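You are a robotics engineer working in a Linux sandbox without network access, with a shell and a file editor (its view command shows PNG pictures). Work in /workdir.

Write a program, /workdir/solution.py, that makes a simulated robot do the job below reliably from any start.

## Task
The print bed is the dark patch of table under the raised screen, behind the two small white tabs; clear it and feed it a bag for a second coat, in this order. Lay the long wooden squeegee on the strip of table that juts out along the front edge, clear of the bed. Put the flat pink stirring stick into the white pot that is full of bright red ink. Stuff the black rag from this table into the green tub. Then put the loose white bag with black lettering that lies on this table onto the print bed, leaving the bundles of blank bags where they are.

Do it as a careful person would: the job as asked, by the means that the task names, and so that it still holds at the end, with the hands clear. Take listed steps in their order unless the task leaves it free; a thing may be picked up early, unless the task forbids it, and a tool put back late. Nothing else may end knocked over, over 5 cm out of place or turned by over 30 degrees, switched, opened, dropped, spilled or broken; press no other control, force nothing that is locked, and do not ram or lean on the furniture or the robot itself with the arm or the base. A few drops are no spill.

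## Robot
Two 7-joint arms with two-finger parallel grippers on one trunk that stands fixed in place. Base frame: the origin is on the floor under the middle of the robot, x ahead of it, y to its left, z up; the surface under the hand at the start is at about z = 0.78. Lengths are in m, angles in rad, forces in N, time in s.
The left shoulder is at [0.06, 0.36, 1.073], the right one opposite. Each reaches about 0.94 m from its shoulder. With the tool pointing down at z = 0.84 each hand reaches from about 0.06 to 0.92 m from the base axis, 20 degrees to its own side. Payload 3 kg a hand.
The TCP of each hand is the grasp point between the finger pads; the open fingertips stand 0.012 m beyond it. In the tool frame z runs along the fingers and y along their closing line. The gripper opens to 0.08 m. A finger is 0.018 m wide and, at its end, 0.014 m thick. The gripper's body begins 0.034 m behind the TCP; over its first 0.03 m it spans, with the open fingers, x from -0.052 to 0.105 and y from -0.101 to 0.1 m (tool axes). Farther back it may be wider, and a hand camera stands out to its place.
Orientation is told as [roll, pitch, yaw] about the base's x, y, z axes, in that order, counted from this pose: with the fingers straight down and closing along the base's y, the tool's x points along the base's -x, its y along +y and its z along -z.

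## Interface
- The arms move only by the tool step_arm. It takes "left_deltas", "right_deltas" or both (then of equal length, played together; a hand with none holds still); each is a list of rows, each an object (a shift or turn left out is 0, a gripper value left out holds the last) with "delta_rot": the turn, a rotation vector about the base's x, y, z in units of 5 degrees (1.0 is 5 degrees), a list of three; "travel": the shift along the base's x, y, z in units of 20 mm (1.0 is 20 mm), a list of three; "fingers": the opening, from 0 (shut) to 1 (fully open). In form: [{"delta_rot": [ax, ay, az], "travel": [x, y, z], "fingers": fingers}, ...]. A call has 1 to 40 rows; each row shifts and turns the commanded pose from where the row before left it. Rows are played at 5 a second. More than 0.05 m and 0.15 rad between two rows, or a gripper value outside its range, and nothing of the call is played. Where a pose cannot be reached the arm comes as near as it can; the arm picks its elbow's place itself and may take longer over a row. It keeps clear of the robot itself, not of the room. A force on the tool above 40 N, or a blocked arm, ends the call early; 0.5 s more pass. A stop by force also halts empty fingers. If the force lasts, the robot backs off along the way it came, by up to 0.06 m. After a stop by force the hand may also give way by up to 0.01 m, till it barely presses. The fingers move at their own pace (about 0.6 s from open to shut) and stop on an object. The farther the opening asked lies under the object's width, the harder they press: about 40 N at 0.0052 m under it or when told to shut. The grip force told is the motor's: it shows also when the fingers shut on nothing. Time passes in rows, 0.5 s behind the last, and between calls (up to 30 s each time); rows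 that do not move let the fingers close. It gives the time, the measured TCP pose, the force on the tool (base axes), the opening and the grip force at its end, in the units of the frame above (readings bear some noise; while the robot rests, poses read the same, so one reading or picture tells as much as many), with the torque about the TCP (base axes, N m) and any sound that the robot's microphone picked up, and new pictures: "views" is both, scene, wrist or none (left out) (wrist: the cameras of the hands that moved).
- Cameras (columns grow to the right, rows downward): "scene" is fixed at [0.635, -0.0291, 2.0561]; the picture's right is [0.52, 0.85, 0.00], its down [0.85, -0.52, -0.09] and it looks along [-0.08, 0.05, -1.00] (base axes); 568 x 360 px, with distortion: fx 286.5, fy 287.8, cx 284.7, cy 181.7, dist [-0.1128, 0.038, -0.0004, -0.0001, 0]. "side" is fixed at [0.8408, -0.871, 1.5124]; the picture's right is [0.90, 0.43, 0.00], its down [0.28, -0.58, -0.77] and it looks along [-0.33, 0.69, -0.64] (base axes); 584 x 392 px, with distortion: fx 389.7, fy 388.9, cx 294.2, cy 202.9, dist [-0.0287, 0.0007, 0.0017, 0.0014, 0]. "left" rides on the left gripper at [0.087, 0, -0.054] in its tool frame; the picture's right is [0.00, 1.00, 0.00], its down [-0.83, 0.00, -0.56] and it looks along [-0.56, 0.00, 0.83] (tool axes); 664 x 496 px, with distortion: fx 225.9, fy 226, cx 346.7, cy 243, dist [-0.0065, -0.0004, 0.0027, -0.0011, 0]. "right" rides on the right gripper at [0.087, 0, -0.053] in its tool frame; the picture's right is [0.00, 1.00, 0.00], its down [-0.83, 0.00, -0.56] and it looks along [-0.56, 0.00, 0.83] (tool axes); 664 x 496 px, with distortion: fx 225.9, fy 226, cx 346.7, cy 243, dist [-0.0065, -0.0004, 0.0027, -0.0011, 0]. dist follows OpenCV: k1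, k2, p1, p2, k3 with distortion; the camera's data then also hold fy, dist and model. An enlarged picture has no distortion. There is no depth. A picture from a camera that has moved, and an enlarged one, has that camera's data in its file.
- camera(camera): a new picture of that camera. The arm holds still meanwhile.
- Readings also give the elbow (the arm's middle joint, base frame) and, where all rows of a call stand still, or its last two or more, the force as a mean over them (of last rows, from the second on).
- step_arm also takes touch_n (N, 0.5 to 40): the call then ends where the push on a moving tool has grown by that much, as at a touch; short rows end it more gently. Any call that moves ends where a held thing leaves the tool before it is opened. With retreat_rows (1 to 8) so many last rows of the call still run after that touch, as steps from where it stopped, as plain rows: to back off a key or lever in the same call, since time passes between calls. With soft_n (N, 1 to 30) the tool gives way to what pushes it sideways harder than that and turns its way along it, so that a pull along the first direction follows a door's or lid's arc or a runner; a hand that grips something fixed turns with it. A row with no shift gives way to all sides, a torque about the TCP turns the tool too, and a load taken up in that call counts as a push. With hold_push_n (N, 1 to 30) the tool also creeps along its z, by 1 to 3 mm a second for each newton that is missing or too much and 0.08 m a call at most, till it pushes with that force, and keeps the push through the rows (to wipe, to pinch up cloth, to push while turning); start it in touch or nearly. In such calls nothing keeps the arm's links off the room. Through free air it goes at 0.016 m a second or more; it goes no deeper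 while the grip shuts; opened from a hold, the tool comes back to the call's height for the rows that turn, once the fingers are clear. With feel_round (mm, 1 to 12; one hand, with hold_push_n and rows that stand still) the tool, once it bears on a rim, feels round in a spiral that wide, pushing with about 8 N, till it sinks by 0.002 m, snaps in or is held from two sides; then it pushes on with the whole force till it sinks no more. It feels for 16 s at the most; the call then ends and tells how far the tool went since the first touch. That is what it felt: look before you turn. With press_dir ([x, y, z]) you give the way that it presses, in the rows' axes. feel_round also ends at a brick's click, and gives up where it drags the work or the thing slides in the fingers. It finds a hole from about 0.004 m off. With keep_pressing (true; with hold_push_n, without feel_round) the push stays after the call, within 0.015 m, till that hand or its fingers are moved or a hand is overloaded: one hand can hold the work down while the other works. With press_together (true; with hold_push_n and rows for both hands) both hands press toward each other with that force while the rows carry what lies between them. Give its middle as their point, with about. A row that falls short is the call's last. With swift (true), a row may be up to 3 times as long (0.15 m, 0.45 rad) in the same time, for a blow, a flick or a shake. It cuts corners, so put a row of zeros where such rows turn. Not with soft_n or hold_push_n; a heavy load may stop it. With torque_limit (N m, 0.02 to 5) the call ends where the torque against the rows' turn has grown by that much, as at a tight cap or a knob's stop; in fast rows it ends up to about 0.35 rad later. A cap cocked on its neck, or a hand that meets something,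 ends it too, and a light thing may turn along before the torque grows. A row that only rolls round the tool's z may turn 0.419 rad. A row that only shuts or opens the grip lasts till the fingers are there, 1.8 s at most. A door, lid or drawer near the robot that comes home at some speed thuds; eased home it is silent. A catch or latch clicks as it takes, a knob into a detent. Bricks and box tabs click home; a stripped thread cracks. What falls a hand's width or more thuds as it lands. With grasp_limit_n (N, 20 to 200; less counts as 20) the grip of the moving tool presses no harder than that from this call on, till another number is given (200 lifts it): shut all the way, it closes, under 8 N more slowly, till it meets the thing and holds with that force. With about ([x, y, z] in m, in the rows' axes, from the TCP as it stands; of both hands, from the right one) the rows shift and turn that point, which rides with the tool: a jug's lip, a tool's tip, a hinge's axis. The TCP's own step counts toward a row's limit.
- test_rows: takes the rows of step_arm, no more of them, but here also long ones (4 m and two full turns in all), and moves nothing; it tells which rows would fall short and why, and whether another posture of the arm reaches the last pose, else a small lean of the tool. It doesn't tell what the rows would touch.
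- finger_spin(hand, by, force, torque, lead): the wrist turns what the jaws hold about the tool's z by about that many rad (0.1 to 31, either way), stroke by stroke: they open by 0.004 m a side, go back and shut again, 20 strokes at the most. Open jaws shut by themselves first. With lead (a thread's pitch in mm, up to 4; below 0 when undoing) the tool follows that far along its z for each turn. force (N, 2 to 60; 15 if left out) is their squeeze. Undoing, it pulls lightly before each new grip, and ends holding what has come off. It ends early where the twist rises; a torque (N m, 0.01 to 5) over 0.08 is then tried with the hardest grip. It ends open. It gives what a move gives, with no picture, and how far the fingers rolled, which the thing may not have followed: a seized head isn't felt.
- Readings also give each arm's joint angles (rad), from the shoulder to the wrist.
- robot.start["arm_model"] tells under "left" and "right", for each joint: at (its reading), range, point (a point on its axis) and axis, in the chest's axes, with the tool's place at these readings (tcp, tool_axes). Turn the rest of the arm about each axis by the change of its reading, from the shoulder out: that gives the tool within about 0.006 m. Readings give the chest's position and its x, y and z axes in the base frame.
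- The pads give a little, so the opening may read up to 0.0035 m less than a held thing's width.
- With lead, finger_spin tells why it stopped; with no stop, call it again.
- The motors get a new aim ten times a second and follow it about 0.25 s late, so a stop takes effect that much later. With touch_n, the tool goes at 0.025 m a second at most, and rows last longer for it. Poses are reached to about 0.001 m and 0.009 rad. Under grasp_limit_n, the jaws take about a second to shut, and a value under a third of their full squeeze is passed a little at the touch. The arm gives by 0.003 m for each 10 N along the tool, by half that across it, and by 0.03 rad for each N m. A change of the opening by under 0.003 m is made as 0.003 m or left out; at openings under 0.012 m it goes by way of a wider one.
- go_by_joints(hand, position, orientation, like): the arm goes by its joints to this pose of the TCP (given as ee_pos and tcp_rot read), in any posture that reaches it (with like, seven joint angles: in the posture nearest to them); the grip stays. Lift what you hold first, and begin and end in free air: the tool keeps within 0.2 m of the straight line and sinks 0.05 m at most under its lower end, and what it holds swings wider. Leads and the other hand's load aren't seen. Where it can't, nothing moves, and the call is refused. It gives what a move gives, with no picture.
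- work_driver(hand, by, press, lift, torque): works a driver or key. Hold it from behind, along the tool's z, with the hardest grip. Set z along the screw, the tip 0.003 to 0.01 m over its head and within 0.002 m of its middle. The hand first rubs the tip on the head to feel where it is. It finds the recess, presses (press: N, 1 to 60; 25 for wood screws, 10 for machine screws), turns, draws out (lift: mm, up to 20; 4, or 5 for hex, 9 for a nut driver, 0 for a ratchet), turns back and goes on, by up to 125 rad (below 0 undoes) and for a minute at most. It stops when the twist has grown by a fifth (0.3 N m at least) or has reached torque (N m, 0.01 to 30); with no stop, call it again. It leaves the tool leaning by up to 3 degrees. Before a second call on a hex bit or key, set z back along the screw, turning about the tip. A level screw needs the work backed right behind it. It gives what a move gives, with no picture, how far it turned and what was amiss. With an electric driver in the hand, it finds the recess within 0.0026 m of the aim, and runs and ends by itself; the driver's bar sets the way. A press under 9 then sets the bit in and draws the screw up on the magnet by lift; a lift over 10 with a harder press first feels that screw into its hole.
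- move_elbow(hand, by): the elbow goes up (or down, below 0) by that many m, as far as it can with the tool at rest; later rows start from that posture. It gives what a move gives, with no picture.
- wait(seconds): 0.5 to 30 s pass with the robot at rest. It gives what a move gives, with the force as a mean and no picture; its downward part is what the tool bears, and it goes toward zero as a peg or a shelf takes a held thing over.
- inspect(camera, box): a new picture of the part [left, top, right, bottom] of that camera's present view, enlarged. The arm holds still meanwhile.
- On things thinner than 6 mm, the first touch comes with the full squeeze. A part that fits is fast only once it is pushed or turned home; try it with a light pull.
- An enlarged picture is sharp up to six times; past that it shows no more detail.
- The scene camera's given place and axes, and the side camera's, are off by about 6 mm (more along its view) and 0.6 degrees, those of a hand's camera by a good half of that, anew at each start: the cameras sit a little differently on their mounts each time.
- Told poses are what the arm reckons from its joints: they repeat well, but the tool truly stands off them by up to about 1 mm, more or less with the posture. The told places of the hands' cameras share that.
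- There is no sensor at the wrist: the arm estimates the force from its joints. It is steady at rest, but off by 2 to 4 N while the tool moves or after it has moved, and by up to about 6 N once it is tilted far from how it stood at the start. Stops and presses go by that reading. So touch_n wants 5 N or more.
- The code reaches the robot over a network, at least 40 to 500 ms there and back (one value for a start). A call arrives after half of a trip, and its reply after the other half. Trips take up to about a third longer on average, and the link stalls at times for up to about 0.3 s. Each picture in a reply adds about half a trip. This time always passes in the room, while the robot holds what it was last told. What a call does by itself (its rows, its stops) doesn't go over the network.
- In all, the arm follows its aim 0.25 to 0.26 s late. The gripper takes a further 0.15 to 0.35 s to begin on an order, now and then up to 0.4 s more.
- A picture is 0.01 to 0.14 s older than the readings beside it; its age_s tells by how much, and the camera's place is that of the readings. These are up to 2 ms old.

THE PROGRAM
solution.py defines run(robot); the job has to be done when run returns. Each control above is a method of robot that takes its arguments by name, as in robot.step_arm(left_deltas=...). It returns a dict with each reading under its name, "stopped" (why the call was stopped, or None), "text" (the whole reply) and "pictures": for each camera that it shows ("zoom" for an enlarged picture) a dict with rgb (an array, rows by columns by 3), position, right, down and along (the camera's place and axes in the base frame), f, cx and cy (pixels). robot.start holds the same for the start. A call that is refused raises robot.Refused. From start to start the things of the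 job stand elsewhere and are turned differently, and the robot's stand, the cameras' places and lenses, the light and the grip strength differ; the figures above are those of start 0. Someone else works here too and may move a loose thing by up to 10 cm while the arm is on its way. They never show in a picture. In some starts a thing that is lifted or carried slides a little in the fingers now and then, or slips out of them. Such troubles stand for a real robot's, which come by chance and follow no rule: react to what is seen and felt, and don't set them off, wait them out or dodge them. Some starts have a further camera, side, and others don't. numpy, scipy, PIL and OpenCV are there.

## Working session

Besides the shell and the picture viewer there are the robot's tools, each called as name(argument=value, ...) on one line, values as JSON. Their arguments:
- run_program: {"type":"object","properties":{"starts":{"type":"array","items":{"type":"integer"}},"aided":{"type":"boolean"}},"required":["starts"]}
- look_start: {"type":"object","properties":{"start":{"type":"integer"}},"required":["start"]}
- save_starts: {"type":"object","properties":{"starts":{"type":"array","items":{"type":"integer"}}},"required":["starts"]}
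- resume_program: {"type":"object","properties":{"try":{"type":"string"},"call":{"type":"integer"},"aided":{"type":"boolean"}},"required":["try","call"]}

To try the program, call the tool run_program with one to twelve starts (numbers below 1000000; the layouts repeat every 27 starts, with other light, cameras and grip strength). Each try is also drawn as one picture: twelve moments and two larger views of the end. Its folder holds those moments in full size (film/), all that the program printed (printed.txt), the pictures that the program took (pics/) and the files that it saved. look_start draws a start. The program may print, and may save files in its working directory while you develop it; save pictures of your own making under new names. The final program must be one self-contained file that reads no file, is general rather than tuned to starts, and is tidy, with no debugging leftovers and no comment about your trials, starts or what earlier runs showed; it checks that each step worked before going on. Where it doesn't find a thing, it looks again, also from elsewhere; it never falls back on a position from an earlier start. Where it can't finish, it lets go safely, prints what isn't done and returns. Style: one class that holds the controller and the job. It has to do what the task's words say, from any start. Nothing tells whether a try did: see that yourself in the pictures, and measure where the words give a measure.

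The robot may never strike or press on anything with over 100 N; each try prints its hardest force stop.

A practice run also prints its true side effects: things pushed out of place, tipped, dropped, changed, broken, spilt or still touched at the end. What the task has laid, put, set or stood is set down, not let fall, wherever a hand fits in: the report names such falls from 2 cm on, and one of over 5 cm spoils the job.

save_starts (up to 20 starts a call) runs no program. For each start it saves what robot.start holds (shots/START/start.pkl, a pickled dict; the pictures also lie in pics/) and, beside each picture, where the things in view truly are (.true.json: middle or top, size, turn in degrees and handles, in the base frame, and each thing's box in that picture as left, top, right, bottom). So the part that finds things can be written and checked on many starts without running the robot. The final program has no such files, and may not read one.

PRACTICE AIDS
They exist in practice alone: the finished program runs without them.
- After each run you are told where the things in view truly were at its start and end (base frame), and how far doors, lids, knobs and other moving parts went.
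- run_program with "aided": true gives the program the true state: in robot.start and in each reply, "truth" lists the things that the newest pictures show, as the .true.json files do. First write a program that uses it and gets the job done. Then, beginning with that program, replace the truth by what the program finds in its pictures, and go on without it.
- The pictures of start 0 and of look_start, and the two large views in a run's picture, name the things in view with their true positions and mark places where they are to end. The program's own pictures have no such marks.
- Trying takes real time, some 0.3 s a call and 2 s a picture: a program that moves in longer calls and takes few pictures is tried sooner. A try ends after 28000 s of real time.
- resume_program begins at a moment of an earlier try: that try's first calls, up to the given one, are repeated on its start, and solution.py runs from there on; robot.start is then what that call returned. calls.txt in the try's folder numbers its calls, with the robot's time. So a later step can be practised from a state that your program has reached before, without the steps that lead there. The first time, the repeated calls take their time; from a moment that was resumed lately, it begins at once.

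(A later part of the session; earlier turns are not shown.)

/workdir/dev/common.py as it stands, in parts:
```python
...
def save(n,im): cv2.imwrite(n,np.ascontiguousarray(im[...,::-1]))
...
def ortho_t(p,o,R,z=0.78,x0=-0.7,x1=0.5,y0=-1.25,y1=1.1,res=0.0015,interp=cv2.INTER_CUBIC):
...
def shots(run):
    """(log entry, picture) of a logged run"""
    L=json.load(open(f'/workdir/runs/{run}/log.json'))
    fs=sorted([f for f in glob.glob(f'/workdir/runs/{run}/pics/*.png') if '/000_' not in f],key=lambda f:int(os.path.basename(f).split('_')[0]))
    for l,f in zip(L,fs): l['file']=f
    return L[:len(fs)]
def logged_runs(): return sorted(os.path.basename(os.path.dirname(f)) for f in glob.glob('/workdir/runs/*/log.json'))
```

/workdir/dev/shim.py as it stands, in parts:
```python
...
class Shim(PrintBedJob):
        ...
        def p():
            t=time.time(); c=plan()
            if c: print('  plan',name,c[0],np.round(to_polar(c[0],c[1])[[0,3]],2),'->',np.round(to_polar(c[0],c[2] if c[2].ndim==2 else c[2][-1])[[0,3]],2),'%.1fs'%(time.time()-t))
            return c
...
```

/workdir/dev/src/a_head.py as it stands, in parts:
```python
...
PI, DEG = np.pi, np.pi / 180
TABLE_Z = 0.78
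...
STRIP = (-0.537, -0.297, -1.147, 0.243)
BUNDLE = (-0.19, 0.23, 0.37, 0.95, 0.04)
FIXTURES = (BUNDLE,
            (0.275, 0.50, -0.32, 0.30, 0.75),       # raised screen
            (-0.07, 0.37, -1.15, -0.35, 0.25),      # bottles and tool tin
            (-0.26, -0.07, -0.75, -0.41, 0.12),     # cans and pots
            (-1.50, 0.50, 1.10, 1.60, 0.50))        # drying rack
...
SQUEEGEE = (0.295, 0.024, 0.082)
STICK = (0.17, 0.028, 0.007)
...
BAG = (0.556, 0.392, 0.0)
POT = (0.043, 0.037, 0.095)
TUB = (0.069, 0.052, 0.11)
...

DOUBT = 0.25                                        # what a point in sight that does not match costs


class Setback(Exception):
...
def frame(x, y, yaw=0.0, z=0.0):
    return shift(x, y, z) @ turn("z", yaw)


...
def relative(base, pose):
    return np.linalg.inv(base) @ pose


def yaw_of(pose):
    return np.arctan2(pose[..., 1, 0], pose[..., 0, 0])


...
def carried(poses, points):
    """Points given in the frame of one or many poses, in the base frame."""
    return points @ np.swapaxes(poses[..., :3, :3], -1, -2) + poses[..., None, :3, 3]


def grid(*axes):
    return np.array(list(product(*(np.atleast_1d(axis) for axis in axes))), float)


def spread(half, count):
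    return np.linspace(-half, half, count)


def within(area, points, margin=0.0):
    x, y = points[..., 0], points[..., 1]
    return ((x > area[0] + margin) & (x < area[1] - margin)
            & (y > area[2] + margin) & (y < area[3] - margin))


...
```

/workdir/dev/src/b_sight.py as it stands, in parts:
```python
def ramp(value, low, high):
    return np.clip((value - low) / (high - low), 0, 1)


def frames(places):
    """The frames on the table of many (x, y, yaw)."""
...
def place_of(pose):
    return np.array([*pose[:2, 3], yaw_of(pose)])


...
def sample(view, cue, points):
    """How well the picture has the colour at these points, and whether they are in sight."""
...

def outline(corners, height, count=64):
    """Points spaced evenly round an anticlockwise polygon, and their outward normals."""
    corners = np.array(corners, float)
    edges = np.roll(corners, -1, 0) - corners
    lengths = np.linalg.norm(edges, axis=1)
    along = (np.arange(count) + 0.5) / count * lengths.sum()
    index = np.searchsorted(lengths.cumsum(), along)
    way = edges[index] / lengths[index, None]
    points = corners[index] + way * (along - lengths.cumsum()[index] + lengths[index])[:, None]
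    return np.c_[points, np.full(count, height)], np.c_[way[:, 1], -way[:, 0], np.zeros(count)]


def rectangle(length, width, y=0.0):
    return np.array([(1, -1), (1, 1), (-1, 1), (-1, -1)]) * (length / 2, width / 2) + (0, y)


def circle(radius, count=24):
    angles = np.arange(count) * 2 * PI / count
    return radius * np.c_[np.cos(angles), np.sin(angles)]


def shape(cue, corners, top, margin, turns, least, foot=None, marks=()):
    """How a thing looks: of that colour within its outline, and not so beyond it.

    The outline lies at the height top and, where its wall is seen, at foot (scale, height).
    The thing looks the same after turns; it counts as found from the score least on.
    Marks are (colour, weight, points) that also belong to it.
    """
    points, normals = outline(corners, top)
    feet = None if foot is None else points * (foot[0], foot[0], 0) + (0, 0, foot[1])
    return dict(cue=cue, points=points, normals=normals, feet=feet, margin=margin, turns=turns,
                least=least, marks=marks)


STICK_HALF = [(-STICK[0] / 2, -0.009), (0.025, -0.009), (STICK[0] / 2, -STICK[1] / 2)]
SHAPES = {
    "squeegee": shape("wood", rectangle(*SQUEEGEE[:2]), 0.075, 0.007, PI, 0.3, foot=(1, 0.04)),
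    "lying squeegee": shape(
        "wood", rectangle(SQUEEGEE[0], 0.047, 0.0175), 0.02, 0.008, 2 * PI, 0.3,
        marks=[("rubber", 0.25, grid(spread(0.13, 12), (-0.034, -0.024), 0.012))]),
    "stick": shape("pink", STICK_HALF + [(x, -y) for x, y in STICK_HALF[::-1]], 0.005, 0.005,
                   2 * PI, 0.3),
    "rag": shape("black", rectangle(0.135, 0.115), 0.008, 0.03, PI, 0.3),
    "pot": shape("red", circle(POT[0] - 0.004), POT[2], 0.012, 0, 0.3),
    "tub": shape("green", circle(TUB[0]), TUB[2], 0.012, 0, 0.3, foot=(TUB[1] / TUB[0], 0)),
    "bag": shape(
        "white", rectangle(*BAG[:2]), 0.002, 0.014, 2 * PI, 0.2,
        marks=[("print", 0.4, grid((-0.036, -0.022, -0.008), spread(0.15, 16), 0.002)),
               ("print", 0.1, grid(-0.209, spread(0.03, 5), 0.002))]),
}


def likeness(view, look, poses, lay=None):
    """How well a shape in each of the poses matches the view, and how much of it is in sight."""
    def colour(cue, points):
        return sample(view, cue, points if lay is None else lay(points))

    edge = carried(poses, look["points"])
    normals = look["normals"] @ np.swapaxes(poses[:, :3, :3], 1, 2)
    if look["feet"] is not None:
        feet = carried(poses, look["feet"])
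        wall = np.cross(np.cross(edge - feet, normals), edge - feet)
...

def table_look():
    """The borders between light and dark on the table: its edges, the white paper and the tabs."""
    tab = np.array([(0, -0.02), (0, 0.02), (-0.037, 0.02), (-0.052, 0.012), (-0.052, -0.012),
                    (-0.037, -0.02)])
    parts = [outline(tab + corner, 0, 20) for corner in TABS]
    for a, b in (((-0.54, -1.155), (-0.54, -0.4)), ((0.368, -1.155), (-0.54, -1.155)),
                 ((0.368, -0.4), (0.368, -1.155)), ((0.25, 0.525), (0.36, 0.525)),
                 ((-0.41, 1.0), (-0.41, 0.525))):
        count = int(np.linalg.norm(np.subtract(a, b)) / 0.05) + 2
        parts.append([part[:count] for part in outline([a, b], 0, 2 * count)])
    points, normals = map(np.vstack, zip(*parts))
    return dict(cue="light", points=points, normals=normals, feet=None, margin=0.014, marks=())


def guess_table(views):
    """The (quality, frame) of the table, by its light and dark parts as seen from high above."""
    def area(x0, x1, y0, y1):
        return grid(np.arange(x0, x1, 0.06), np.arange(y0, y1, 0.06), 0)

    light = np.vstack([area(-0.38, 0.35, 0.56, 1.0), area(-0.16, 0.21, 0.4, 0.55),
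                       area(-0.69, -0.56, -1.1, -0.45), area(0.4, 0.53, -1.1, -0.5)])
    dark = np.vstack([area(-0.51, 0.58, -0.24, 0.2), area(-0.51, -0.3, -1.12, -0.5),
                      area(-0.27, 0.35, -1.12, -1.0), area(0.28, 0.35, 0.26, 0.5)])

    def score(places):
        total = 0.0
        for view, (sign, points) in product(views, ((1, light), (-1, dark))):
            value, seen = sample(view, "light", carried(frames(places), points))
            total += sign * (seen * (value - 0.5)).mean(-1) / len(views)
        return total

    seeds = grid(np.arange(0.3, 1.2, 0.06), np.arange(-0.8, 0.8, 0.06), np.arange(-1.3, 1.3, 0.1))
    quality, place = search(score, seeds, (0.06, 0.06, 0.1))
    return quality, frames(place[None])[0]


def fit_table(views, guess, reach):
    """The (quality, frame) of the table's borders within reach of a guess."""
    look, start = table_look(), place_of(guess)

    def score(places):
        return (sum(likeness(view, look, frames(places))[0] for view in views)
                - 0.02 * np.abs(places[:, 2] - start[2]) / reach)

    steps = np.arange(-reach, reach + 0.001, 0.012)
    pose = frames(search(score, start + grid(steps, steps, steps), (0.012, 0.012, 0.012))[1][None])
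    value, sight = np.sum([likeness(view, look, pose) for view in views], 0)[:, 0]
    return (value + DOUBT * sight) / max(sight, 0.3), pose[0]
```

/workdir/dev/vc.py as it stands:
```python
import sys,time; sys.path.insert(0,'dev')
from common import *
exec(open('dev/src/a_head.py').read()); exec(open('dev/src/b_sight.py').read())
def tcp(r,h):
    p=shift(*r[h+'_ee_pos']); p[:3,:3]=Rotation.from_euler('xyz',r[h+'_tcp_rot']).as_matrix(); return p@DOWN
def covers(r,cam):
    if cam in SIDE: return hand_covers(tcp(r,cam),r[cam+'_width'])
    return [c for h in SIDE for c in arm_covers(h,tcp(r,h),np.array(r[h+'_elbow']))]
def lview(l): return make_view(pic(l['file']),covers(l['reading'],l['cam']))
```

View /workdir/out/m.png

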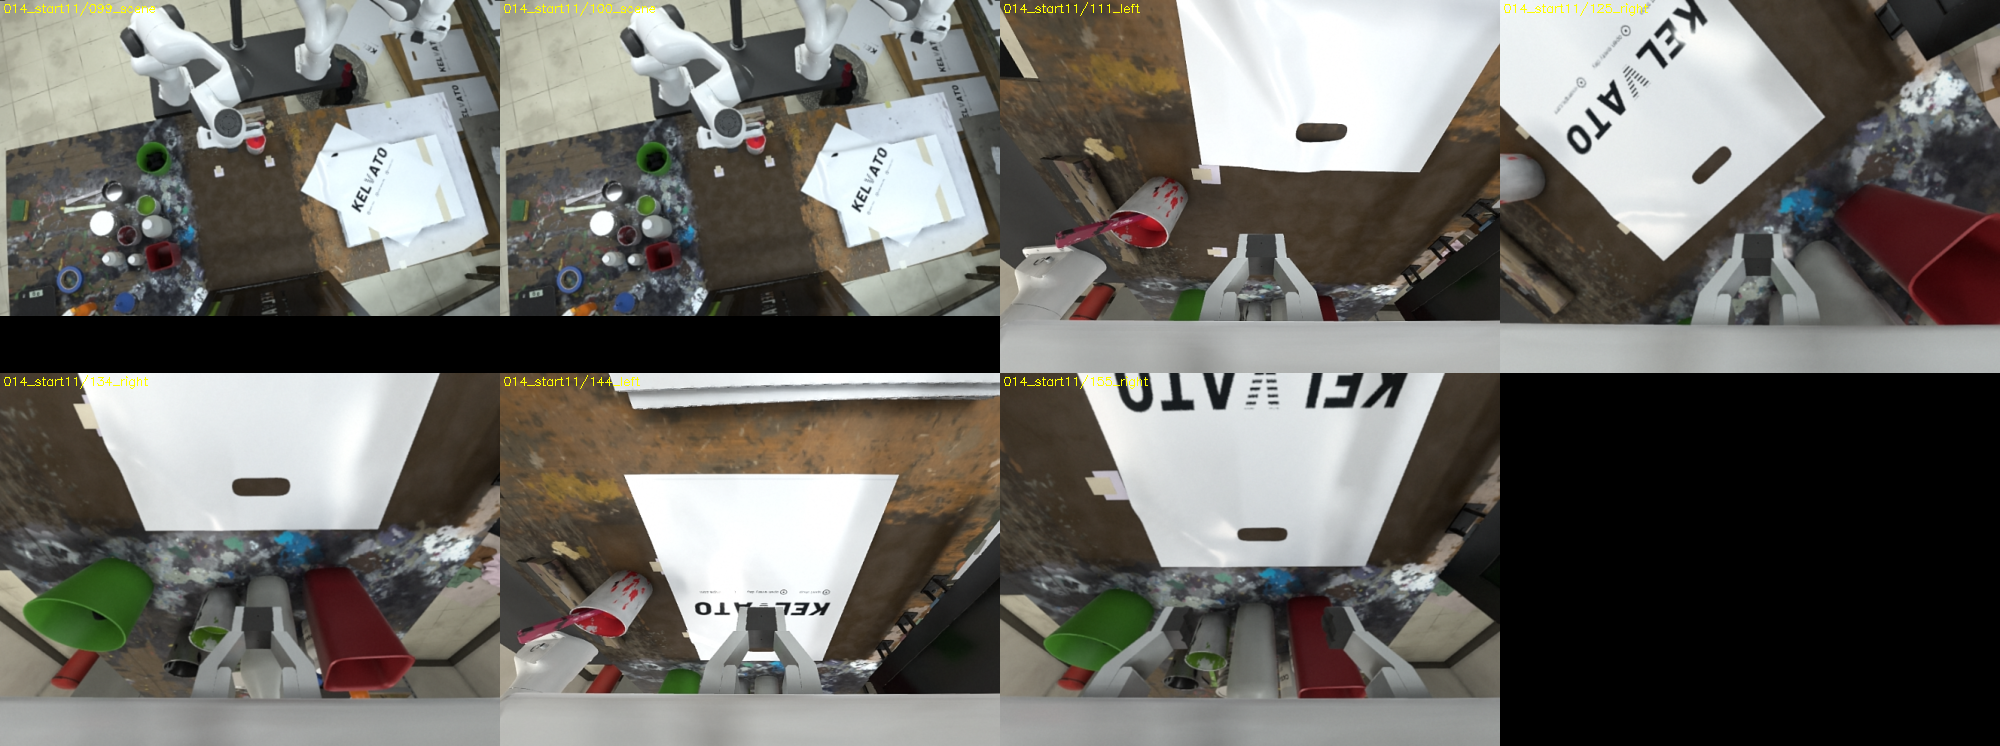

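```bash
cd /workdir && python - <<'EOF'
s=open('dev/src/b_sight.py').read()
a=s.index('def outline(corners'); b=s.index('def rectangle')
s=s[:a]+'''def outline(corners, height, count=64):
    """Points round an anticlockwise polygon, denser on short edges, and their outward normals."""
    corners = np.array(corners, float)
    edges = np.roll(corners, -1, 0) - corners
    lengths = np.linalg.norm(edges, axis=1)
    shares = lengths ** 0.3
    along = (np.arange(count) + 0.5) / count * shares.sum()
    index = np.searchsorted(shares.cumsum(), along)
    part = 1 - (shares.cumsum()[index] - along) / shares[index]
    points, way = corners[index] + edges[index] * part[:, None], edges[index] / lengths[index, None]
    return np.c_[points, np.full(count, height)], np.c_[way[:, 1], -way[:, 0], np.zeros(count)]


'''+s[b:]
a=s.index('def shape(cue'); b=s.index('def table_look')
s=s[:a]+'''def shape(cue, corners, top, margin, turns, least, foot=None, marks=()):
    """How a thing looks: of that colour within its outline, and not so a margin beyond it.

    The outline lies at the height top and, where its wall is seen, at foot (scale, height).
    The thing looks the same again after turns; it counts as found from the quality least on.
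    Marks are (colour, weight, points) that tell which way round it lies.
    """
    points, normals = outline(corners, top)
    feet = None if foot is None else points * (foot[0], foot[0], 0) + (0, 0, foot[1])
    return dict(cue=cue, points=points, normals=normals, feet=feet, margin=margin, turns=turns,
                least=least, marks=marks)


STICK_HALF = [(-STICK[0] / 2, -0.009), (0.025, -0.009), (STICK[0] / 2, -STICK[1] / 2)]
STANDING = shape("wood", rectangle(*SQUEEGEE[:2]), 0.075, 0.009, PI, 0.35, foot=(1, 0.055))
LYING = shape("wood", rectangle(SQUEEGEE[0], 0.047, 0.0175), 0.02, 0.009, 2 * PI, 0.35,
              marks=[("rubber", 0.15, grid(spread(0.13, 12), (-0.034, -0.024), 0.012)),
                     ("rubber", -0.15, grid(spread(0.13, 12), (0.059, 0.069), 0.012))])
SHAPES = {
    "pot": [shape("red", circle(POT[0] - 0.004), POT[2], 0.012, 0, 0.35)],
    "tub": [shape("green", circle(TUB[0]), TUB[2], 0.012, 0, 0.35, foot=(TUB[1] / TUB[0], 0))],
    "squeegee": [STANDING, LYING],
    "stick": [shape("pink", STICK_HALF + [(x, -y) for x, y in STICK_HALF[::-1]], 0.005, 0.006,
                    2 * PI, 0.35)],
    "rag": [shape("black", rectangle(0.135, 0.115), 0.008, 0.03, PI, 0.45),
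            shape("black", circle(0.045), 0.015, 0.03, 0, 0.45)],
    "bag": [shape("white", rectangle(*BAG[:2]), 0.002, 0.014, 2 * PI, 0.25,
                  marks=[("print", 0.4, grid((-0.036, -0.022, -0.008), spread(0.15, 16), 0.002)),
                         ("print", 0.1, grid(-0.209, spread(0.03, 5), 0.002))])],
}


def likeness(view, look, poses, lay=np.asarray):
    """For a shape in each pose: the shares of its outline that match and that are in sight."""
    edge = carried(poses, look["points"])
    normals = look["normals"] @ np.swapaxes(poses[:, :3, :3], 1, 2)
    if look["feet"] is not None:
        feet = carried(poses, look["feet"])
        wall = np.cross(np.cross(edge - feet, normals), edge - feet)
        edge = np.where(((view["eye"] - edge) * wall).sum(-1, keepdims=True) > 0, feet, edge)
    edge, match, sight = lay(edge), 0.0, 0.0
    for margin in look["margin"] * np.array([0.35, 1.0]):
        inside, seen_inside = sample(view, look["cue"], edge - margin * normals)
        outside, seen_outside = sample(view, look["cue"], edge + margin * normals)
        seen = seen_inside & seen_outside
        match += (seen * (inside - outside)).mean(-1) / 2
        sight += seen.mean(-1) / 2
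    return match, sight


def quality(match, sight):
    """From 0 to 1: how well the part in sight matches, but less where that part is small."""
    return match / (0.85 * sight + 0.15)


def search(score, seeds, steps, tries=4):
    """The parameters that score highest, sought in ever finer steps round the best seeds."""
    values = np.concatenate([score(part) for part in np.array_split(seeds, len(seeds) // 4000 + 1)])
    offsets = grid(*(spread(step, 5) if step else 0 for step in steps))
    results = []
    for _ in range(tries):
        best = seeds[np.argmax(values)]
        values[(np.abs(seeds - best) <= 2.5 * np.array(steps)).all(1)] = -np.inf
        for scale in 0.55 ** np.arange(6):
            trials = best + scale * offsets
            scores = score(trials)
            best = trials[np.argmax(scores)]
        results.append((scores.max(), best))
    return max(results, key=lambda result: result[0])[1]


def find_shape(view, look, middle, reach, cost, lay=np.asarray):
    """The (quality, frame) of a shape's best match within reach of a middle, less a place's cost."""
    step = 1.6 * look["margin"]
    swing = 1.3 * step / np.linalg.norm(look["points"], axis=1).max() if look["turns"] else 0

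    def score(places):
        poses = frames(places)
        value = quality(*likeness(view, look, poses, lay)) - cost(poses[:, :3, 3])
        for cue, weight, points in look["marks"]:
            value += weight * np.multiply(*sample(view, cue, lay(carried(poses, points)))).mean(-1)
        return value

    steps = step * np.arange(-(reach // step), reach // step + 1)
    spots = middle + grid(steps, steps, 0)
    probe = np.c_[np.r_[circle(0.7 * step, 4), circle(0.04, 8)], np.full(12, look["points"][0, 2])]
    coloured = np.multiply(*sample(view, look["cue"], spots[:, None] + probe)).max(1) > 0.4
    spots = spots[coloured & (cost(spots) < 1)]
    if not len(spots):
        return 0.0, None
    yaws = np.arange(0, look["turns"], swing) if swing else [0.0]
    seeds = np.c_[np.repeat(spots[:, :2], len(yaws), 0), np.tile(yaws, len(spots))]
    pose = frames(search(score, seeds, (step, step, swing))[None])
    return quality(*likeness(view, look, pose, lay))[0], pose[0]


'''+s[b:]
s=s.replace('''    quality, place = search(score, seeds, (0.06, 0.06, 0.1))
    return quality, frames(place[None])[0]''','''    return frames(search(score, seeds, (0.06, 0.06, 0.1))[None])[0]''')
s=s.replace('"""The (quality, frame) of the table, by its light','"""The rough frame of the table, by its light')
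a=s.index('def fit_table')
s=s[:a]+'''def fit_table(views, guess, reach):
    """The (quality, frame) of the table's borders within reach of a guess."""
    look, start = table_look(), place_of(guess)

    def totals(places):
        return np.sum([likeness(view, look, frames(places)) for view in views], 0)

    def score(places):
        match, sight = totals(places)
        return match - 0.25 * sight - 0.02 * np.abs(places[:, 2] - start[2]) / reach

    steps = np.arange(-reach, reach + 0.001, 0.012)
    place = search(score, start + grid(steps, steps, steps), (0.012, 0.012, 0.012))[None]
    return quality(*totals(place))[0], frames(place)[0]


'''
open('dev/src/b_sight.py','w').write(s)
s=open('dev/src/a_head.py').read()
s=s.replace('''
DOUBT = 0.25                                        # what a point in sight that does not match costs
''','')
s=s.replace('''BUNDLE = (-0.19''','''WORK = (-0.54, 0.28, -0.9, 0.5)                     # where the small things may be
BUNDLE = (-0.19''')
open('dev/src/a_head.py','w').write(s)
EOF
cat > dev/v2.py <<'EOF'
exec(open('dev/vc.py').read())
NAMES={'squeegee':'long squeegee','stick':'pink ink stirrer','rag':'black rag','pot':'red ink pot','tub':'green tub','bag':'freshly printed carrier bag'}
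def true(l,name):
    T=dict(l['all']); T.update({x['name']:x for x in l['truth']}); x=T[NAMES[name]]; tab=np.array(l['table'])
    if name=='bag':
        C=np.array(x['own_corners']); m=(C[1]+C[2])/2; u=(C[0]+C[3])/2-m; c=C.mean(0)
        return frame(c[0],c[1],np.arctan2(u[1],u[0]),TABLE_Z),x
    if name=='rag': return frame(*x['centre'][:2],yaw_of(tab),TABLE_Z),x
    return frame(*x['centre'][:2],x['yaw']*DEG if name in('squeegee','stick') else 0,TABLE_Z),x
def run_case(l,v,name,near=False):
    tab=np.array(l['table']); tr,x=true(l,name); inv=np.linalg.inv(tab)
    def cost(p):
        q=carried(inv,p)
        if name=='bag': return 1.0*~within((-0.3,0.3,-0.3,0.8),q)
        return 1.0*(~within(WORK,q)|np.any([within(f,q) for f in FIXTURES],0))
    lay=np.asarray
    if name=='bag':
        def lay(p):
            q=p@inv[:3,:3].T+inv[:3,3]
            d=np.hypot(np.maximum(np.maximum(BUNDLE[0]-q[...,0],q[...,0]-BUNDLE[1]),0),np.maximum(BUNDLE[2]-q[...,1],0))
            return p+(0,0,0.04)*ramp(d,0.1,0)[...,None]
    if near and name in('pot','tub'):
        v={**v,'seen':v['seen']*(cv2.dilate(v['pink' if name=='pot' else 'black'],np.ones((7,7)))<0.5)}
    out=[]
    for look in SHAPES[name]:
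        t=time.time(); q,f=find_shape(v,look,tr[:3,3]+(0.02,0.013,0) if near else tab[:3,3],0.15 if near else 1.0,cost,lay); t=time.time()-t
        if f is None: out.append('none'); continue
        e=place_of(relative(tr,f)); tu=look['turns']
        e[2]=(e[2]+PI/2)%PI-PI/2 if tu and name!='stick' and name!='bag' else (e[2] if tu else 0)
        out.append('q %.2f s %.2f err %5.0f %5.0f %4.0f  %.1fs'%(q,likeness(v,look,f[None],lay)[1][0],e[0]*1000,e[1]*1000,e[2]/DEG,t))
    return name.ljust(9)+' | '.join(out)+(' tilt %.0f'%x['tilt'] if name in('squeegee','stick') else '')
if __name__=='__main__':
    whats=sys.argv[1].split(','); names=sys.argv[2].split(','); near=len(sys.argv)>3 and sys.argv[3]=='near'; cams=sys.argv[4].split(',') if len(sys.argv)>4 else None
    for name in names:
      for r in logged_runs():
        n=0
        for l in shots(r):
            if l['what'] in whats and (not cams or any(l['file'].endswith(c+'.png') for c in cams)):
                n+=1
                if n>(1 if 'cleared' in l['what'] else 6): break
                v=lview(l)
                print(r[4:].ljust(8),os.path.basename(l['file'])[:-4].ljust(10),'d %.2f'%np.linalg.norm(v['eye']-true(l,name)[0][:3,3]),run_case(l,v,name,near))
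EOF
python dev/v2.py survey squeegee,stick,rag,pot,tub,bag; echo; python dev/v2.py "survey cleared" squeegee,stick,rag,pot,tub
```

```text
start1   009_right  d 0.59 squeegee q 0.69 s 1.00 err    -2     4    0  0.9s | q 0.28 s 0.14 err   336  -577  -28  1.3s tilt 0
start10  009_left   d 0.58 squeegee q 0.77 s 1.00 err     2     1   -0  0.7s | q 0.46 s 1.00 err    32   -32   -0  1.1s tilt 0
start11  010_right  d 0.60 squeegee q 0.53 s 0.27 err   251  -605  -30  0.9s | q 0.87 s 1.00 err    -1    -1    0  1.4s tilt 84
start2   009_right  d 0.59 squeegee q 0.71 s 1.00 err    10     0   -0  0.8s | q 0.32 s 1.00 err   412    84  -25  1.2s tilt 1
start25  010_right  d 0.59 squeegee q 0.72 s 1.00 err    -1    -0   -1  0.8s | q 0.35 s 1.00 err  -422   202  -70  1.1s tilt 0
start7   009_right  d 0.71 squeegee q 0.47 s 0.96 err     2     4   -3  0.8s | q 0.31 s 1.00 err  -626    -4  -69  1.2s tilt 0
start1   009_right  d 0.72 stick    q 0.76 s 1.00 err     2    -5    1  0.2s tilt 0
start10  009_left   d 0.74 stick    q 0.64 s 1.00 err    -0    -1    1  0.2s tilt 0
start11  010_right  d 0.73 stick    q 0.78 s 1.00 err     2    -3    0  0.2s tilt 0
start2   009_right  d 0.66 stick    q 0.64 s 1.00 err     3     2   -0  0.2s tilt 0
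start25  010_right  d 0.76 stick    q 0.84 s 0.91 err    -7    -2    0  0.2s tilt 0
start7   009_right  d 0.69 stick    q 0.75 s 1.00 err     5     6    0  0.2s tilt 0
start1   009_right  d 0.63 rag      q 0.88 s 1.00 err    -6     4   -5  0.0s | q 0.61 s 0.49 err  -496   536    0  0.0s
start10  009_left   d 0.63 rag      q 0.85 s 1.00 err    -8     3   -4  0.0s | q 0.55 s 0.95 err  -424   467    0  0.0s
start11  010_right  d 0.64 rag      q 0.89 s 1.00 err    -5     5   -5  0.0s | q 0.68 s 0.55 err  -491   551    0  0.0s
start2   009_right  d 0.64 rag      q 0.85 s 1.00 err   -14    -0   -4  0.0s | q 0.63 s 0.53 err  -491   535    0  0.0s
start25  010_right  d 0.64 rag      q 0.87 s 1.00 err   -11     1   -3  0.0s | q 0.60 s 0.58 err  -502   522    0  0.0s
start7   009_right  d 0.64 rag      q 0.89 s 1.00 err   -13    -2   -5  0.0s | q 0.69 s 0.56 err  -486   551    0  0.0s
start1   009_right  d 0.60 pot      q 0.99 s 1.00 err    -0     2    0  0.0s
start10  009_left   d 0.63 pot      q 0.96 s 1.00 err    -3    -2    0  0.0s
start11  010_right  d 0.58 pot      q 1.00 s 1.00 err     1    -0    0  0.0s
start2   009_right  d 0.62 pot      q 0.92 s 1.00 err    -7     7    0  0.0s
start25  010_right  d 0.60 pot      q 0.98 s 1.00 err    -2    -1    0  0.0s
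start7   009_right  d 0.62 pot      q 0.84 s 0.45 err    -1    -1    0  0.0s
start1   009_right  d 0.64 tub      q 0.87 s 1.00 err     0     6    0  0.0s
start10  009_left   d 0.59 tub      q 0.85 s 0.77 err     2     5    0  0.0s
start11  010_right  d 0.67 tub      q 0.97 s 1.00 err     5     9    0  0.0s
start2   009_right  d 0.67 tub      q 0.80 s 0.62 err    -4     6    0  0.0s
start25  010_right  d 0.59 tub      q 0.96 s 1.00 err    -2     3    0  0.0s
start7   009_right  d 0.60 tub      q 0.83 s 0.80 err     1     2    0  0.0s
start1   009_right  d 0.87 bag      q 0.45 s 0.69 err     2    -4   -2  0.8s
start10  009_left   d 0.87 bag      q 0.43 s 0.72 err     0     0   -1  0.8s
start11  010_right  d 0.87 bag      q 0.45 s 0.71 err     0    -4   -1  0.9s
start2   009_right  d 0.87 bag      q 0.45 s 0.70 err     1    -4   -2  0.8s
start25  010_right  d 0.88 bag      q 0.43 s 0.71 err    -7    -2   -0  0.8s
start7   009_right  d 0.87 bag      q 0.41 s 0.74 err    -7    -1   -0  0.8s

start1   093_right  d 0.72 squeegee q 0.45 s 1.00 err   -15    34    0  0.8s | q 0.76 s 1.00 err     1    35    0  1.2s tilt 84
start10  092_left   d 0.65 squeegee q 0.45 s 1.00 err     9    10    0  0.6s | q 0.82 s 1.00 err     1    -1    0  0.8s tilt 84
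start11  096_right  d 0.60 squeegee q 0.52 s 0.21 err   462   -52    1  0.7s | q 0.77 s 1.00 err    -0    -0    1  1.0s tilt 84
start2   094_right  d 0.59 squeegee q 0.42 s 1.00 err    19   -27    0  0.7s | q 0.74 s 1.00 err     4    11   -0  1.1s tilt 84
start25  106_right  d 0.72 squeegee q 0.47 s 0.23 err   151  -166    1  0.7s | q 0.72 s 1.00 err     2    -3   -0  1.0s tilt 84
start7   113_right  d 0.72 squeegee q 0.41 s 1.00 err   -49    22    1  0.7s | q 0.76 s 1.00 err     6    26   -1  0.9s tilt 84
start1   093_right  d 0.60 stick    q 0.61 s 0.57 err    89    23 -172  0.1s tilt 53
start10  092_left   d 0.64 stick    q 0.39 s 1.00 err   100   -20  175  0.2s tilt 53
start11  096_right  d 0.59 stick    q 0.44 s 1.00 err    16   -12   -8  0.2s tilt 53
start2   094_right  d 0.62 stick    q 0.50 s 0.70 err    47   -88  139  0.2s tilt 53
start25  106_right  d 0.61 stick    q 0.34 s 0.61 err   -78     4   -3  0.1s tilt 53
start7   113_right  d 0.62 stick    q 0.11 s 0.24 err   -19   -60   49  0.1s tilt 53
start1   093_right  d 0.64 rag      q 0.33 s 1.00 err    -3   -56  -81  0.0s | q 0.86 s 1.00 err    -4   -13    0  0.0s
start10  092_left   d 0.59 rag      q 0.42 s 0.73 err   -37    44  -65  0.0s | q 0.60 s 0.91 err   -28    -5    0  0.0s
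start11  096_right  d 0.67 rag      q 0.32 s 0.48 err  -224   721   12  0.0s | q 0.86 s 1.00 err    -0   -28    0  0.0s
start2   094_right  d 0.67 rag      q 0.52 s 0.38 err   -73   -39   44  0.1s | q 0.68 s 0.67 err   -30   -25    0  0.0s
start25  106_right  d 0.59 rag      q 0.40 s 1.00 err   -43    -9   -6  0.1s | q 0.82 s 1.00 err    -4   -11    0  0.0s
start7   113_right  d 0.60 rag      q 0.46 s 0.75 err   -43   -28   49  0.1s | q 0.93 s 1.00 err   -11   -11    0  0.0s
start1   093_right  d 0.60 pot      q 0.87 s 1.00 err    -1     2    0  0.0s
start10  092_left   d 0.63 pot      q 0.78 s 1.00 err    -3    -3    0  0.0s
start11  096_right  d 0.58 pot      q 0.87 s 1.00 err     1    -1    0  0.0s
start2   094_right  d 0.62 pot      q 0.77 s 1.00 err    -7     6    0  0.0s
start25  106_right  d 0.60 pot      q 0.80 s 0.95 err    -3     1    0  0.0s
start7   113_right  d 0.62 pot      q 0.84 s 0.44 err    -1    -2    0  0.0s
start1   093_right  d 0.64 tub      q 0.87 s 1.00 err     0     6    0  0.0s
start10  092_left   d 0.59 tub      q 0.81 s 0.77 err     1     3    0  0.0s
start11  096_right  d 0.67 tub      q 0.97 s 1.00 err     4     9    0  0.0s
start2   094_right  d 0.67 tub      q 0.81 s 0.62 err    -4     6    0  0.0s
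start25  106_right  d 0.59 tub      q 0.91 s 1.00 err    -2     2    0  0.0s
start7   113_right  d 0.60 tub      q 0.83 s 0.78 err     2     1    0  0.0s
```

```bash
cd /workdir && python dev/v2.py squeegee squeegee near; python dev/v2.py stick stick near; python dev/v2.py rag rag near;  python dev/v2.py "pot,stick in pot" pot near; python dev/v2.py "tub,rag in tub" tub near
```

```text
start0   011_right  d 0.31 squeegee q 0.76 s 1.00 err     3    -1    0  0.2s | q 0.44 s 1.00 err    60     8    0  0.2s tilt 0
start0   013_right  d 0.21 squeegee q 0.72 s 0.58 err   -24    -1    1  0.2s | q 0.42 s 0.75 err   -33    11   -0  0.2s tilt 0
start0   028_right  d 0.29 squeegee q 0.52 s 0.70 err   -47    33   -1  0.2s | q 0.57 s 0.89 err    -0    -1    0  0.2s tilt 84
start1   013_right  d 0.29 squeegee q 0.73 s 0.84 err   -14    -3    0  0.2s | q 0.43 s 0.69 err    63     6    0  0.2s tilt 0
start1   015_right  d 0.20 squeegee q 0.58 s 0.75 err     0    -3    0  0.1s | q 0.45 s 1.00 err  -128    11    1  0.2s tilt 0
start1   030_right  d 0.29 squeegee q 0.54 s 0.69 err    47    30   -0  0.1s | q 0.62 s 0.81 err    -5    33    0  0.2s tilt 84
start10  014_left   d 0.29 squeegee q 0.76 s 0.83 err    -5     0   -0  0.1s | q 0.33 s 0.80 err    10   -29   -0  0.2s tilt 0
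start10  016_left   d 0.19 squeegee q 0.65 s 0.78 err   -17    -0    1  0.1s | q 0.39 s 1.00 err  -135   -22   -0  0.2s tilt 0
start10  031_left   d 0.29 squeegee q 0.63 s 0.69 err    52    30   -0  0.1s | q 0.70 s 0.81 err    -1    -4   -0  0.2s tilt 84
start11  016_left   d 0.25 squeegee q 0.68 s 0.66 err   -59    17    0  0.1s | q 0.83 s 0.80 err     3    -3    1  0.3s tilt 84
start11  018_left   d 0.16 squeegee q 0.70 s 0.46 err  -118    13   -0  0.1s | q 0.69 s 0.75 err     3    -4    0  0.2s tilt 84
start11  034_left   d 0.26 squeegee q 0.57 s 0.66 err   -57    13    0  0.2s | q 0.78 s 0.80 err    -2    -4    0  0.2s tilt 84
start2   014_left   d 0.29 squeegee q 0.77 s 0.81 err     1    -2    0  0.2s | q 0.38 s 0.78 err    20    -9    1  0.2s tilt 1
start2   017_left   d 0.19 squeegee q 0.70 s 0.75 err     0     0    2  0.1s | q 0.45 s 0.36 err    96  -133  -85  0.2s tilt 1
start2   032_left   d 0.28 squeegee q 0.55 s 0.66 err    58   -26    3  0.1s | q 0.69 s 0.80 err     7     3    0  0.2s tilt 84
start25  015_left   d 0.29 squeegee q 0.86 s 0.83 err     8    -4   -0  0.2s | q 0.38 s 0.69 err   -53     7   -1  0.2s tilt 0
start25  018_left   d 0.20 squeegee q 0.80 s 0.78 err    11    -4   -0  0.2s | q 0.45 s 0.75 err    -6    16   -0  0.2s tilt 0
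start7   015_left   d 0.32 squeegee q 0.81 s 1.00 err     0     2   -0  0.2s | q 0.41 s 1.00 err    23     9   -0  0.2s tilt 0
start7   017_left   d 0.21 squeegee q 0.70 s 0.64 err     1     2   -0  0.2s | q 0.35 s 0.69 err   110   -26   -1  0.2s tilt 0
start7   031_left   d 0.32 squeegee q 0.80 s 1.00 err    -0     2   -0  0.1s | q 0.38 s 1.00 err    27    -8    0  0.2s tilt 0
start7   037_right  d 0.31 squeegee q 0.80 s 1.00 err     1    -2   -1  0.2s | q 0.39 s 1.00 err    57   -13    0  0.2s tilt 0
start7   039_right  d 0.21 squeegee q 0.76 s 0.58 err    -3    -1   -0  0.1s | q 0.40 s 0.75 err   -34   -14   -1  0.3s tilt 0
start7   055_right  d 0.29 squeegee q 0.60 s 1.00 err    94   -61    2  0.2s | q 0.50 s 1.00 err    93   -75    2  0.2s tilt 84
start0   033_right  d 0.27 stick    q 0.70 s 1.00 err   -18    -0    0  0.1s tilt 0
start0   036_right  d 0.16 stick    q 0.88 s 1.00 err     5     0    0  0.1s tilt 0
start1   036_left   d 0.27 stick    q 0.84 s 1.00 err    -2     1   -0  0.1s tilt 0
start1   038_left   d 0.16 stick    q 0.84 s 1.00 err    -1     0    1  0.1s tilt 0
start10  034_left   d 0.27 stick    q 0.73 s 1.00 err    -2     1   -0  0.1s tilt 0
start10  037_left   d 0.15 stick    q 0.83 s 1.00 err    -3     1    0  0.1s tilt 0
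start11  038_left   d 0.27 stick    q 0.85 s 1.00 err     0     2   -0  0.1s tilt 0
start11  040_left   d 0.16 stick    q 0.83 s 1.00 err    -0     0    1  0.1s tilt 0
start2   038_right  d 0.27 stick    q 0.88 s 1.00 err    -2     3   -0  0.1s tilt 0
start2   040_right  d 0.16 stick    q 0.79 s 1.00 err     1     4   -1  0.2s tilt 0
start25  039_left   d 0.27 stick    q 0.86 s 1.00 err    -5     3    1  0.1s tilt 0
start25  041_left   d 0.15 stick    q 0.82 s 1.00 err     0     3    1  0.1s tilt 1
start25  045_left   d 0.27 stick    q 0.88 s 1.00 err    -3     4   -0  0.1s tilt 0
start25  049_left   d 0.27 stick    q 0.87 s 1.00 err    -4     4   -0  0.1s tilt 0
start25  051_left   d 0.16 stick    q 0.85 s 1.00 err    -6     3   -1  0.1s tilt 0
start7   060_right  d 0.27 stick    q 0.80 s 1.00 err    -5    -3   -0  0.1s tilt 0
start7   063_right  d 0.16 stick    q 0.94 s 1.00 err    -5    -3   -0  0.1s tilt 0
start0   061_right  d 0.25 rag      q 0.86 s 1.00 err    -2    -8   -1  0.0s | q 0.55 s 1.00 err   -42   -33    0  0.0s
start0   063_right  d 0.17 rag      q 0.88 s 0.99 err    -3    -7   -4  0.0s | q 0.56 s 1.00 err   -34   -35    0  0.0s
start1   062_right  d 0.25 rag      q 0.85 s 1.00 err    -9    -1   -5  0.0s | q 0.55 s 1.00 err   -40   -29    0  0.0s
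start1   065_right  d 0.17 rag      q 0.83 s 0.98 err    -6    -2   -5  0.0s | q 0.56 s 1.00 err   -43   -29    0  0.0s
start10  062_left   d 0.25 rag      q 0.87 s 1.00 err    -3     6   -4  0.0s | q 0.55 s 1.00 err   -39   -16    0  0.0s
start10  064_left   d 0.16 rag      q 0.87 s 1.00 err    -3     8   -5  0.1s | q 0.56 s 1.00 err   -37    26    0  0.0s
start11  066_right  d 0.25 rag      q 0.89 s 1.00 err    -5     2   -4  0.0s | q 0.56 s 1.00 err    43   -10    0  0.0s
start11  068_right  d 0.16 rag      q 0.89 s 0.99 err    -5     2   -2  0.0s | q 0.56 s 1.00 err   -38    31    0  0.0s
start2   064_right  d 0.25 rag      q 0.84 s 1.00 err    -3     6   -3  0.0s | q 0.55 s 1.00 err   -40    36    0  0.0s
start2   066_right  d 0.16 rag      q 0.77 s 0.98 err    -2     4   -3  0.1s | q 0.55 s 1.00 err   -39    37    0  0.0s
start25  077_right  d 0.25 rag      q 0.88 s 1.00 err    -4    -3   -2  0.0s | q 0.56 s 1.00 err   -42   -28    0  0.0s
start25  079_right  d 0.17 rag      q 0.89 s 0.98 err    -5    -3   -5  0.0s | q 0.55 s 1.00 err   -38   -27    0  0.0s
start7   085_right  d 0.25 rag      q 0.89 s 1.00 err     1    -8   -3  0.0s | q 0.55 s 1.00 err   -30   -35    0  0.0s
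start7   087_right  d 0.17 rag      q 0.89 s 0.98 err    -2    -6   -6  0.0s | q 0.56 s 1.00 err   -35   -22    0  0.0s
start0   048_right  d 0.26 pot      q 0.26 s 0.09 err    -3    -1    0  0.0s
start0   057_right  d 0.22 pot      q 0.79 s 0.70 err     3     2    0  0.0s
start1   049_left   d 0.26 pot      q 0.62 s 0.21 err    -6     7    0  0.0s
start1   057_left   d 0.21 pot      q 0.85 s 0.81 err     1     3    0  0.0s
start10  049_left   d 0.26 pot      q 0.55 s 0.16 err    -2    -0    0  0.0s
start10  058_left   d 0.21 pot      q 0.90 s 0.76 err     4    -2    0  0.0s
start11  052_left   d 0.26 pot      q 0.70 s 0.29 err   -11     6    0  0.0s
start11  060_left   d 0.21 pot      q 0.87 s 0.80 err    -7     3    0  0.0s
start2   052_right  d 0.26 pot      q 0.40 s 0.10 err     2     3    0  0.0s
start2   060_right  d 0.21 pot      q 0.88 s 0.82 err     6     3    0  0.0s
start25  062_left   d 0.26 pot      q 0.59 s 0.18 err   -10     8    0  0.0s
start25  071_left   d 0.21 pot      q 0.94 s 0.84 err    -4     3    0  0.0s
start7   074_right  d 0.26 pot      q 0.51 s 0.14 err    -3     1    0  0.0s
start7   081_right  d 0.21 pot      q 0.93 s 0.84 err     2     4    0  0.0s
start0   076_right  d 0.27 tub      q 0.89 s 0.55 err    -1    -8    0  0.0s
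start0   083_right  d 0.32 tub      q 0.98 s 0.89 err    -2    -3    0  0.0s
start1   078_right  d 0.27 tub      q 0.83 s 0.44 err    -2     6    0  0.0s
start1   085_right  d 0.32 tub      q 0.96 s 0.82 err     1     3    0  0.0s
start10  077_left   d 0.27 tub      q 0.86 s 0.51 err     2     7    0  0.0s
start10  084_left   d 0.32 tub      q 0.97 s 0.86 err     1     3    0  0.0s
start11  081_right  d 0.27 tub      q 0.84 s 0.46 err    -3     0    0  0.0s
start11  088_right  d 0.32 tub      q 0.97 s 0.86 err    -1    -1    0  0.0s
start2   079_right  d 0.33 tub      q 0.50 s 0.17 err    -2     4    0  0.0s
start2   086_right  d 0.38 tub      q 0.89 s 0.97 err    -1     3    0  0.0s
start25  091_right  d 0.27 tub      q 0.86 s 0.48 err    -3    -3    0  0.0s
start25  099_right  d 0.32 tub      q 0.98 s 0.88 err     1     0    0  0.0s
start7   098_right  d 0.30 tub      q 0.75 s 0.31 err     0    -9    0  0.0s
start7   106_right  d 0.35 tub      q 0.99 s 0.96 err    -2    -5    0  0.0s
```

```bash
cd /workdir && cat > dev/t13.py <<'EOF'
exec(open('dev/v2.py').read().split("if __name__")[0])
tiles=[]
for r in logged_runs():
    n=0
    for l in shots(r):
        if l['what'] in('squeegee','survey','survey cleared') :
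            tr,x=true(l,'squeegee')
            if x['tilt']<45: continue
            n+=1
            if n>(2 if '10' in r[4:] else 6): break
            p=pic(l['file']); R=tr[:2,:2]
            im,ok=ortho_t(p,tr[:2,3],R@np.array([[0,-1],[1,0]]),0.795,-0.09,0.09,-0.19,0.19,0.0008)
            im=np.ascontiguousarray(np.clip(im.astype(float)*1.5,0,255).astype(np.uint8)); cv2.putText(im,l['file'].split('runs/')[1][4:].replace('/pics',''),(2,12),0,0.45,(255,255,0)); tiles.append(im)
cols=4
while len(tiles)%cols: tiles.append(tiles[0]*0)
save('out/m.png',np.vstack([np.hstack(tiles[i:i+cols]) for i in range(0,len(tiles),cols)]))
EOF
python dev/t13.py
```

```text
(no output)
```

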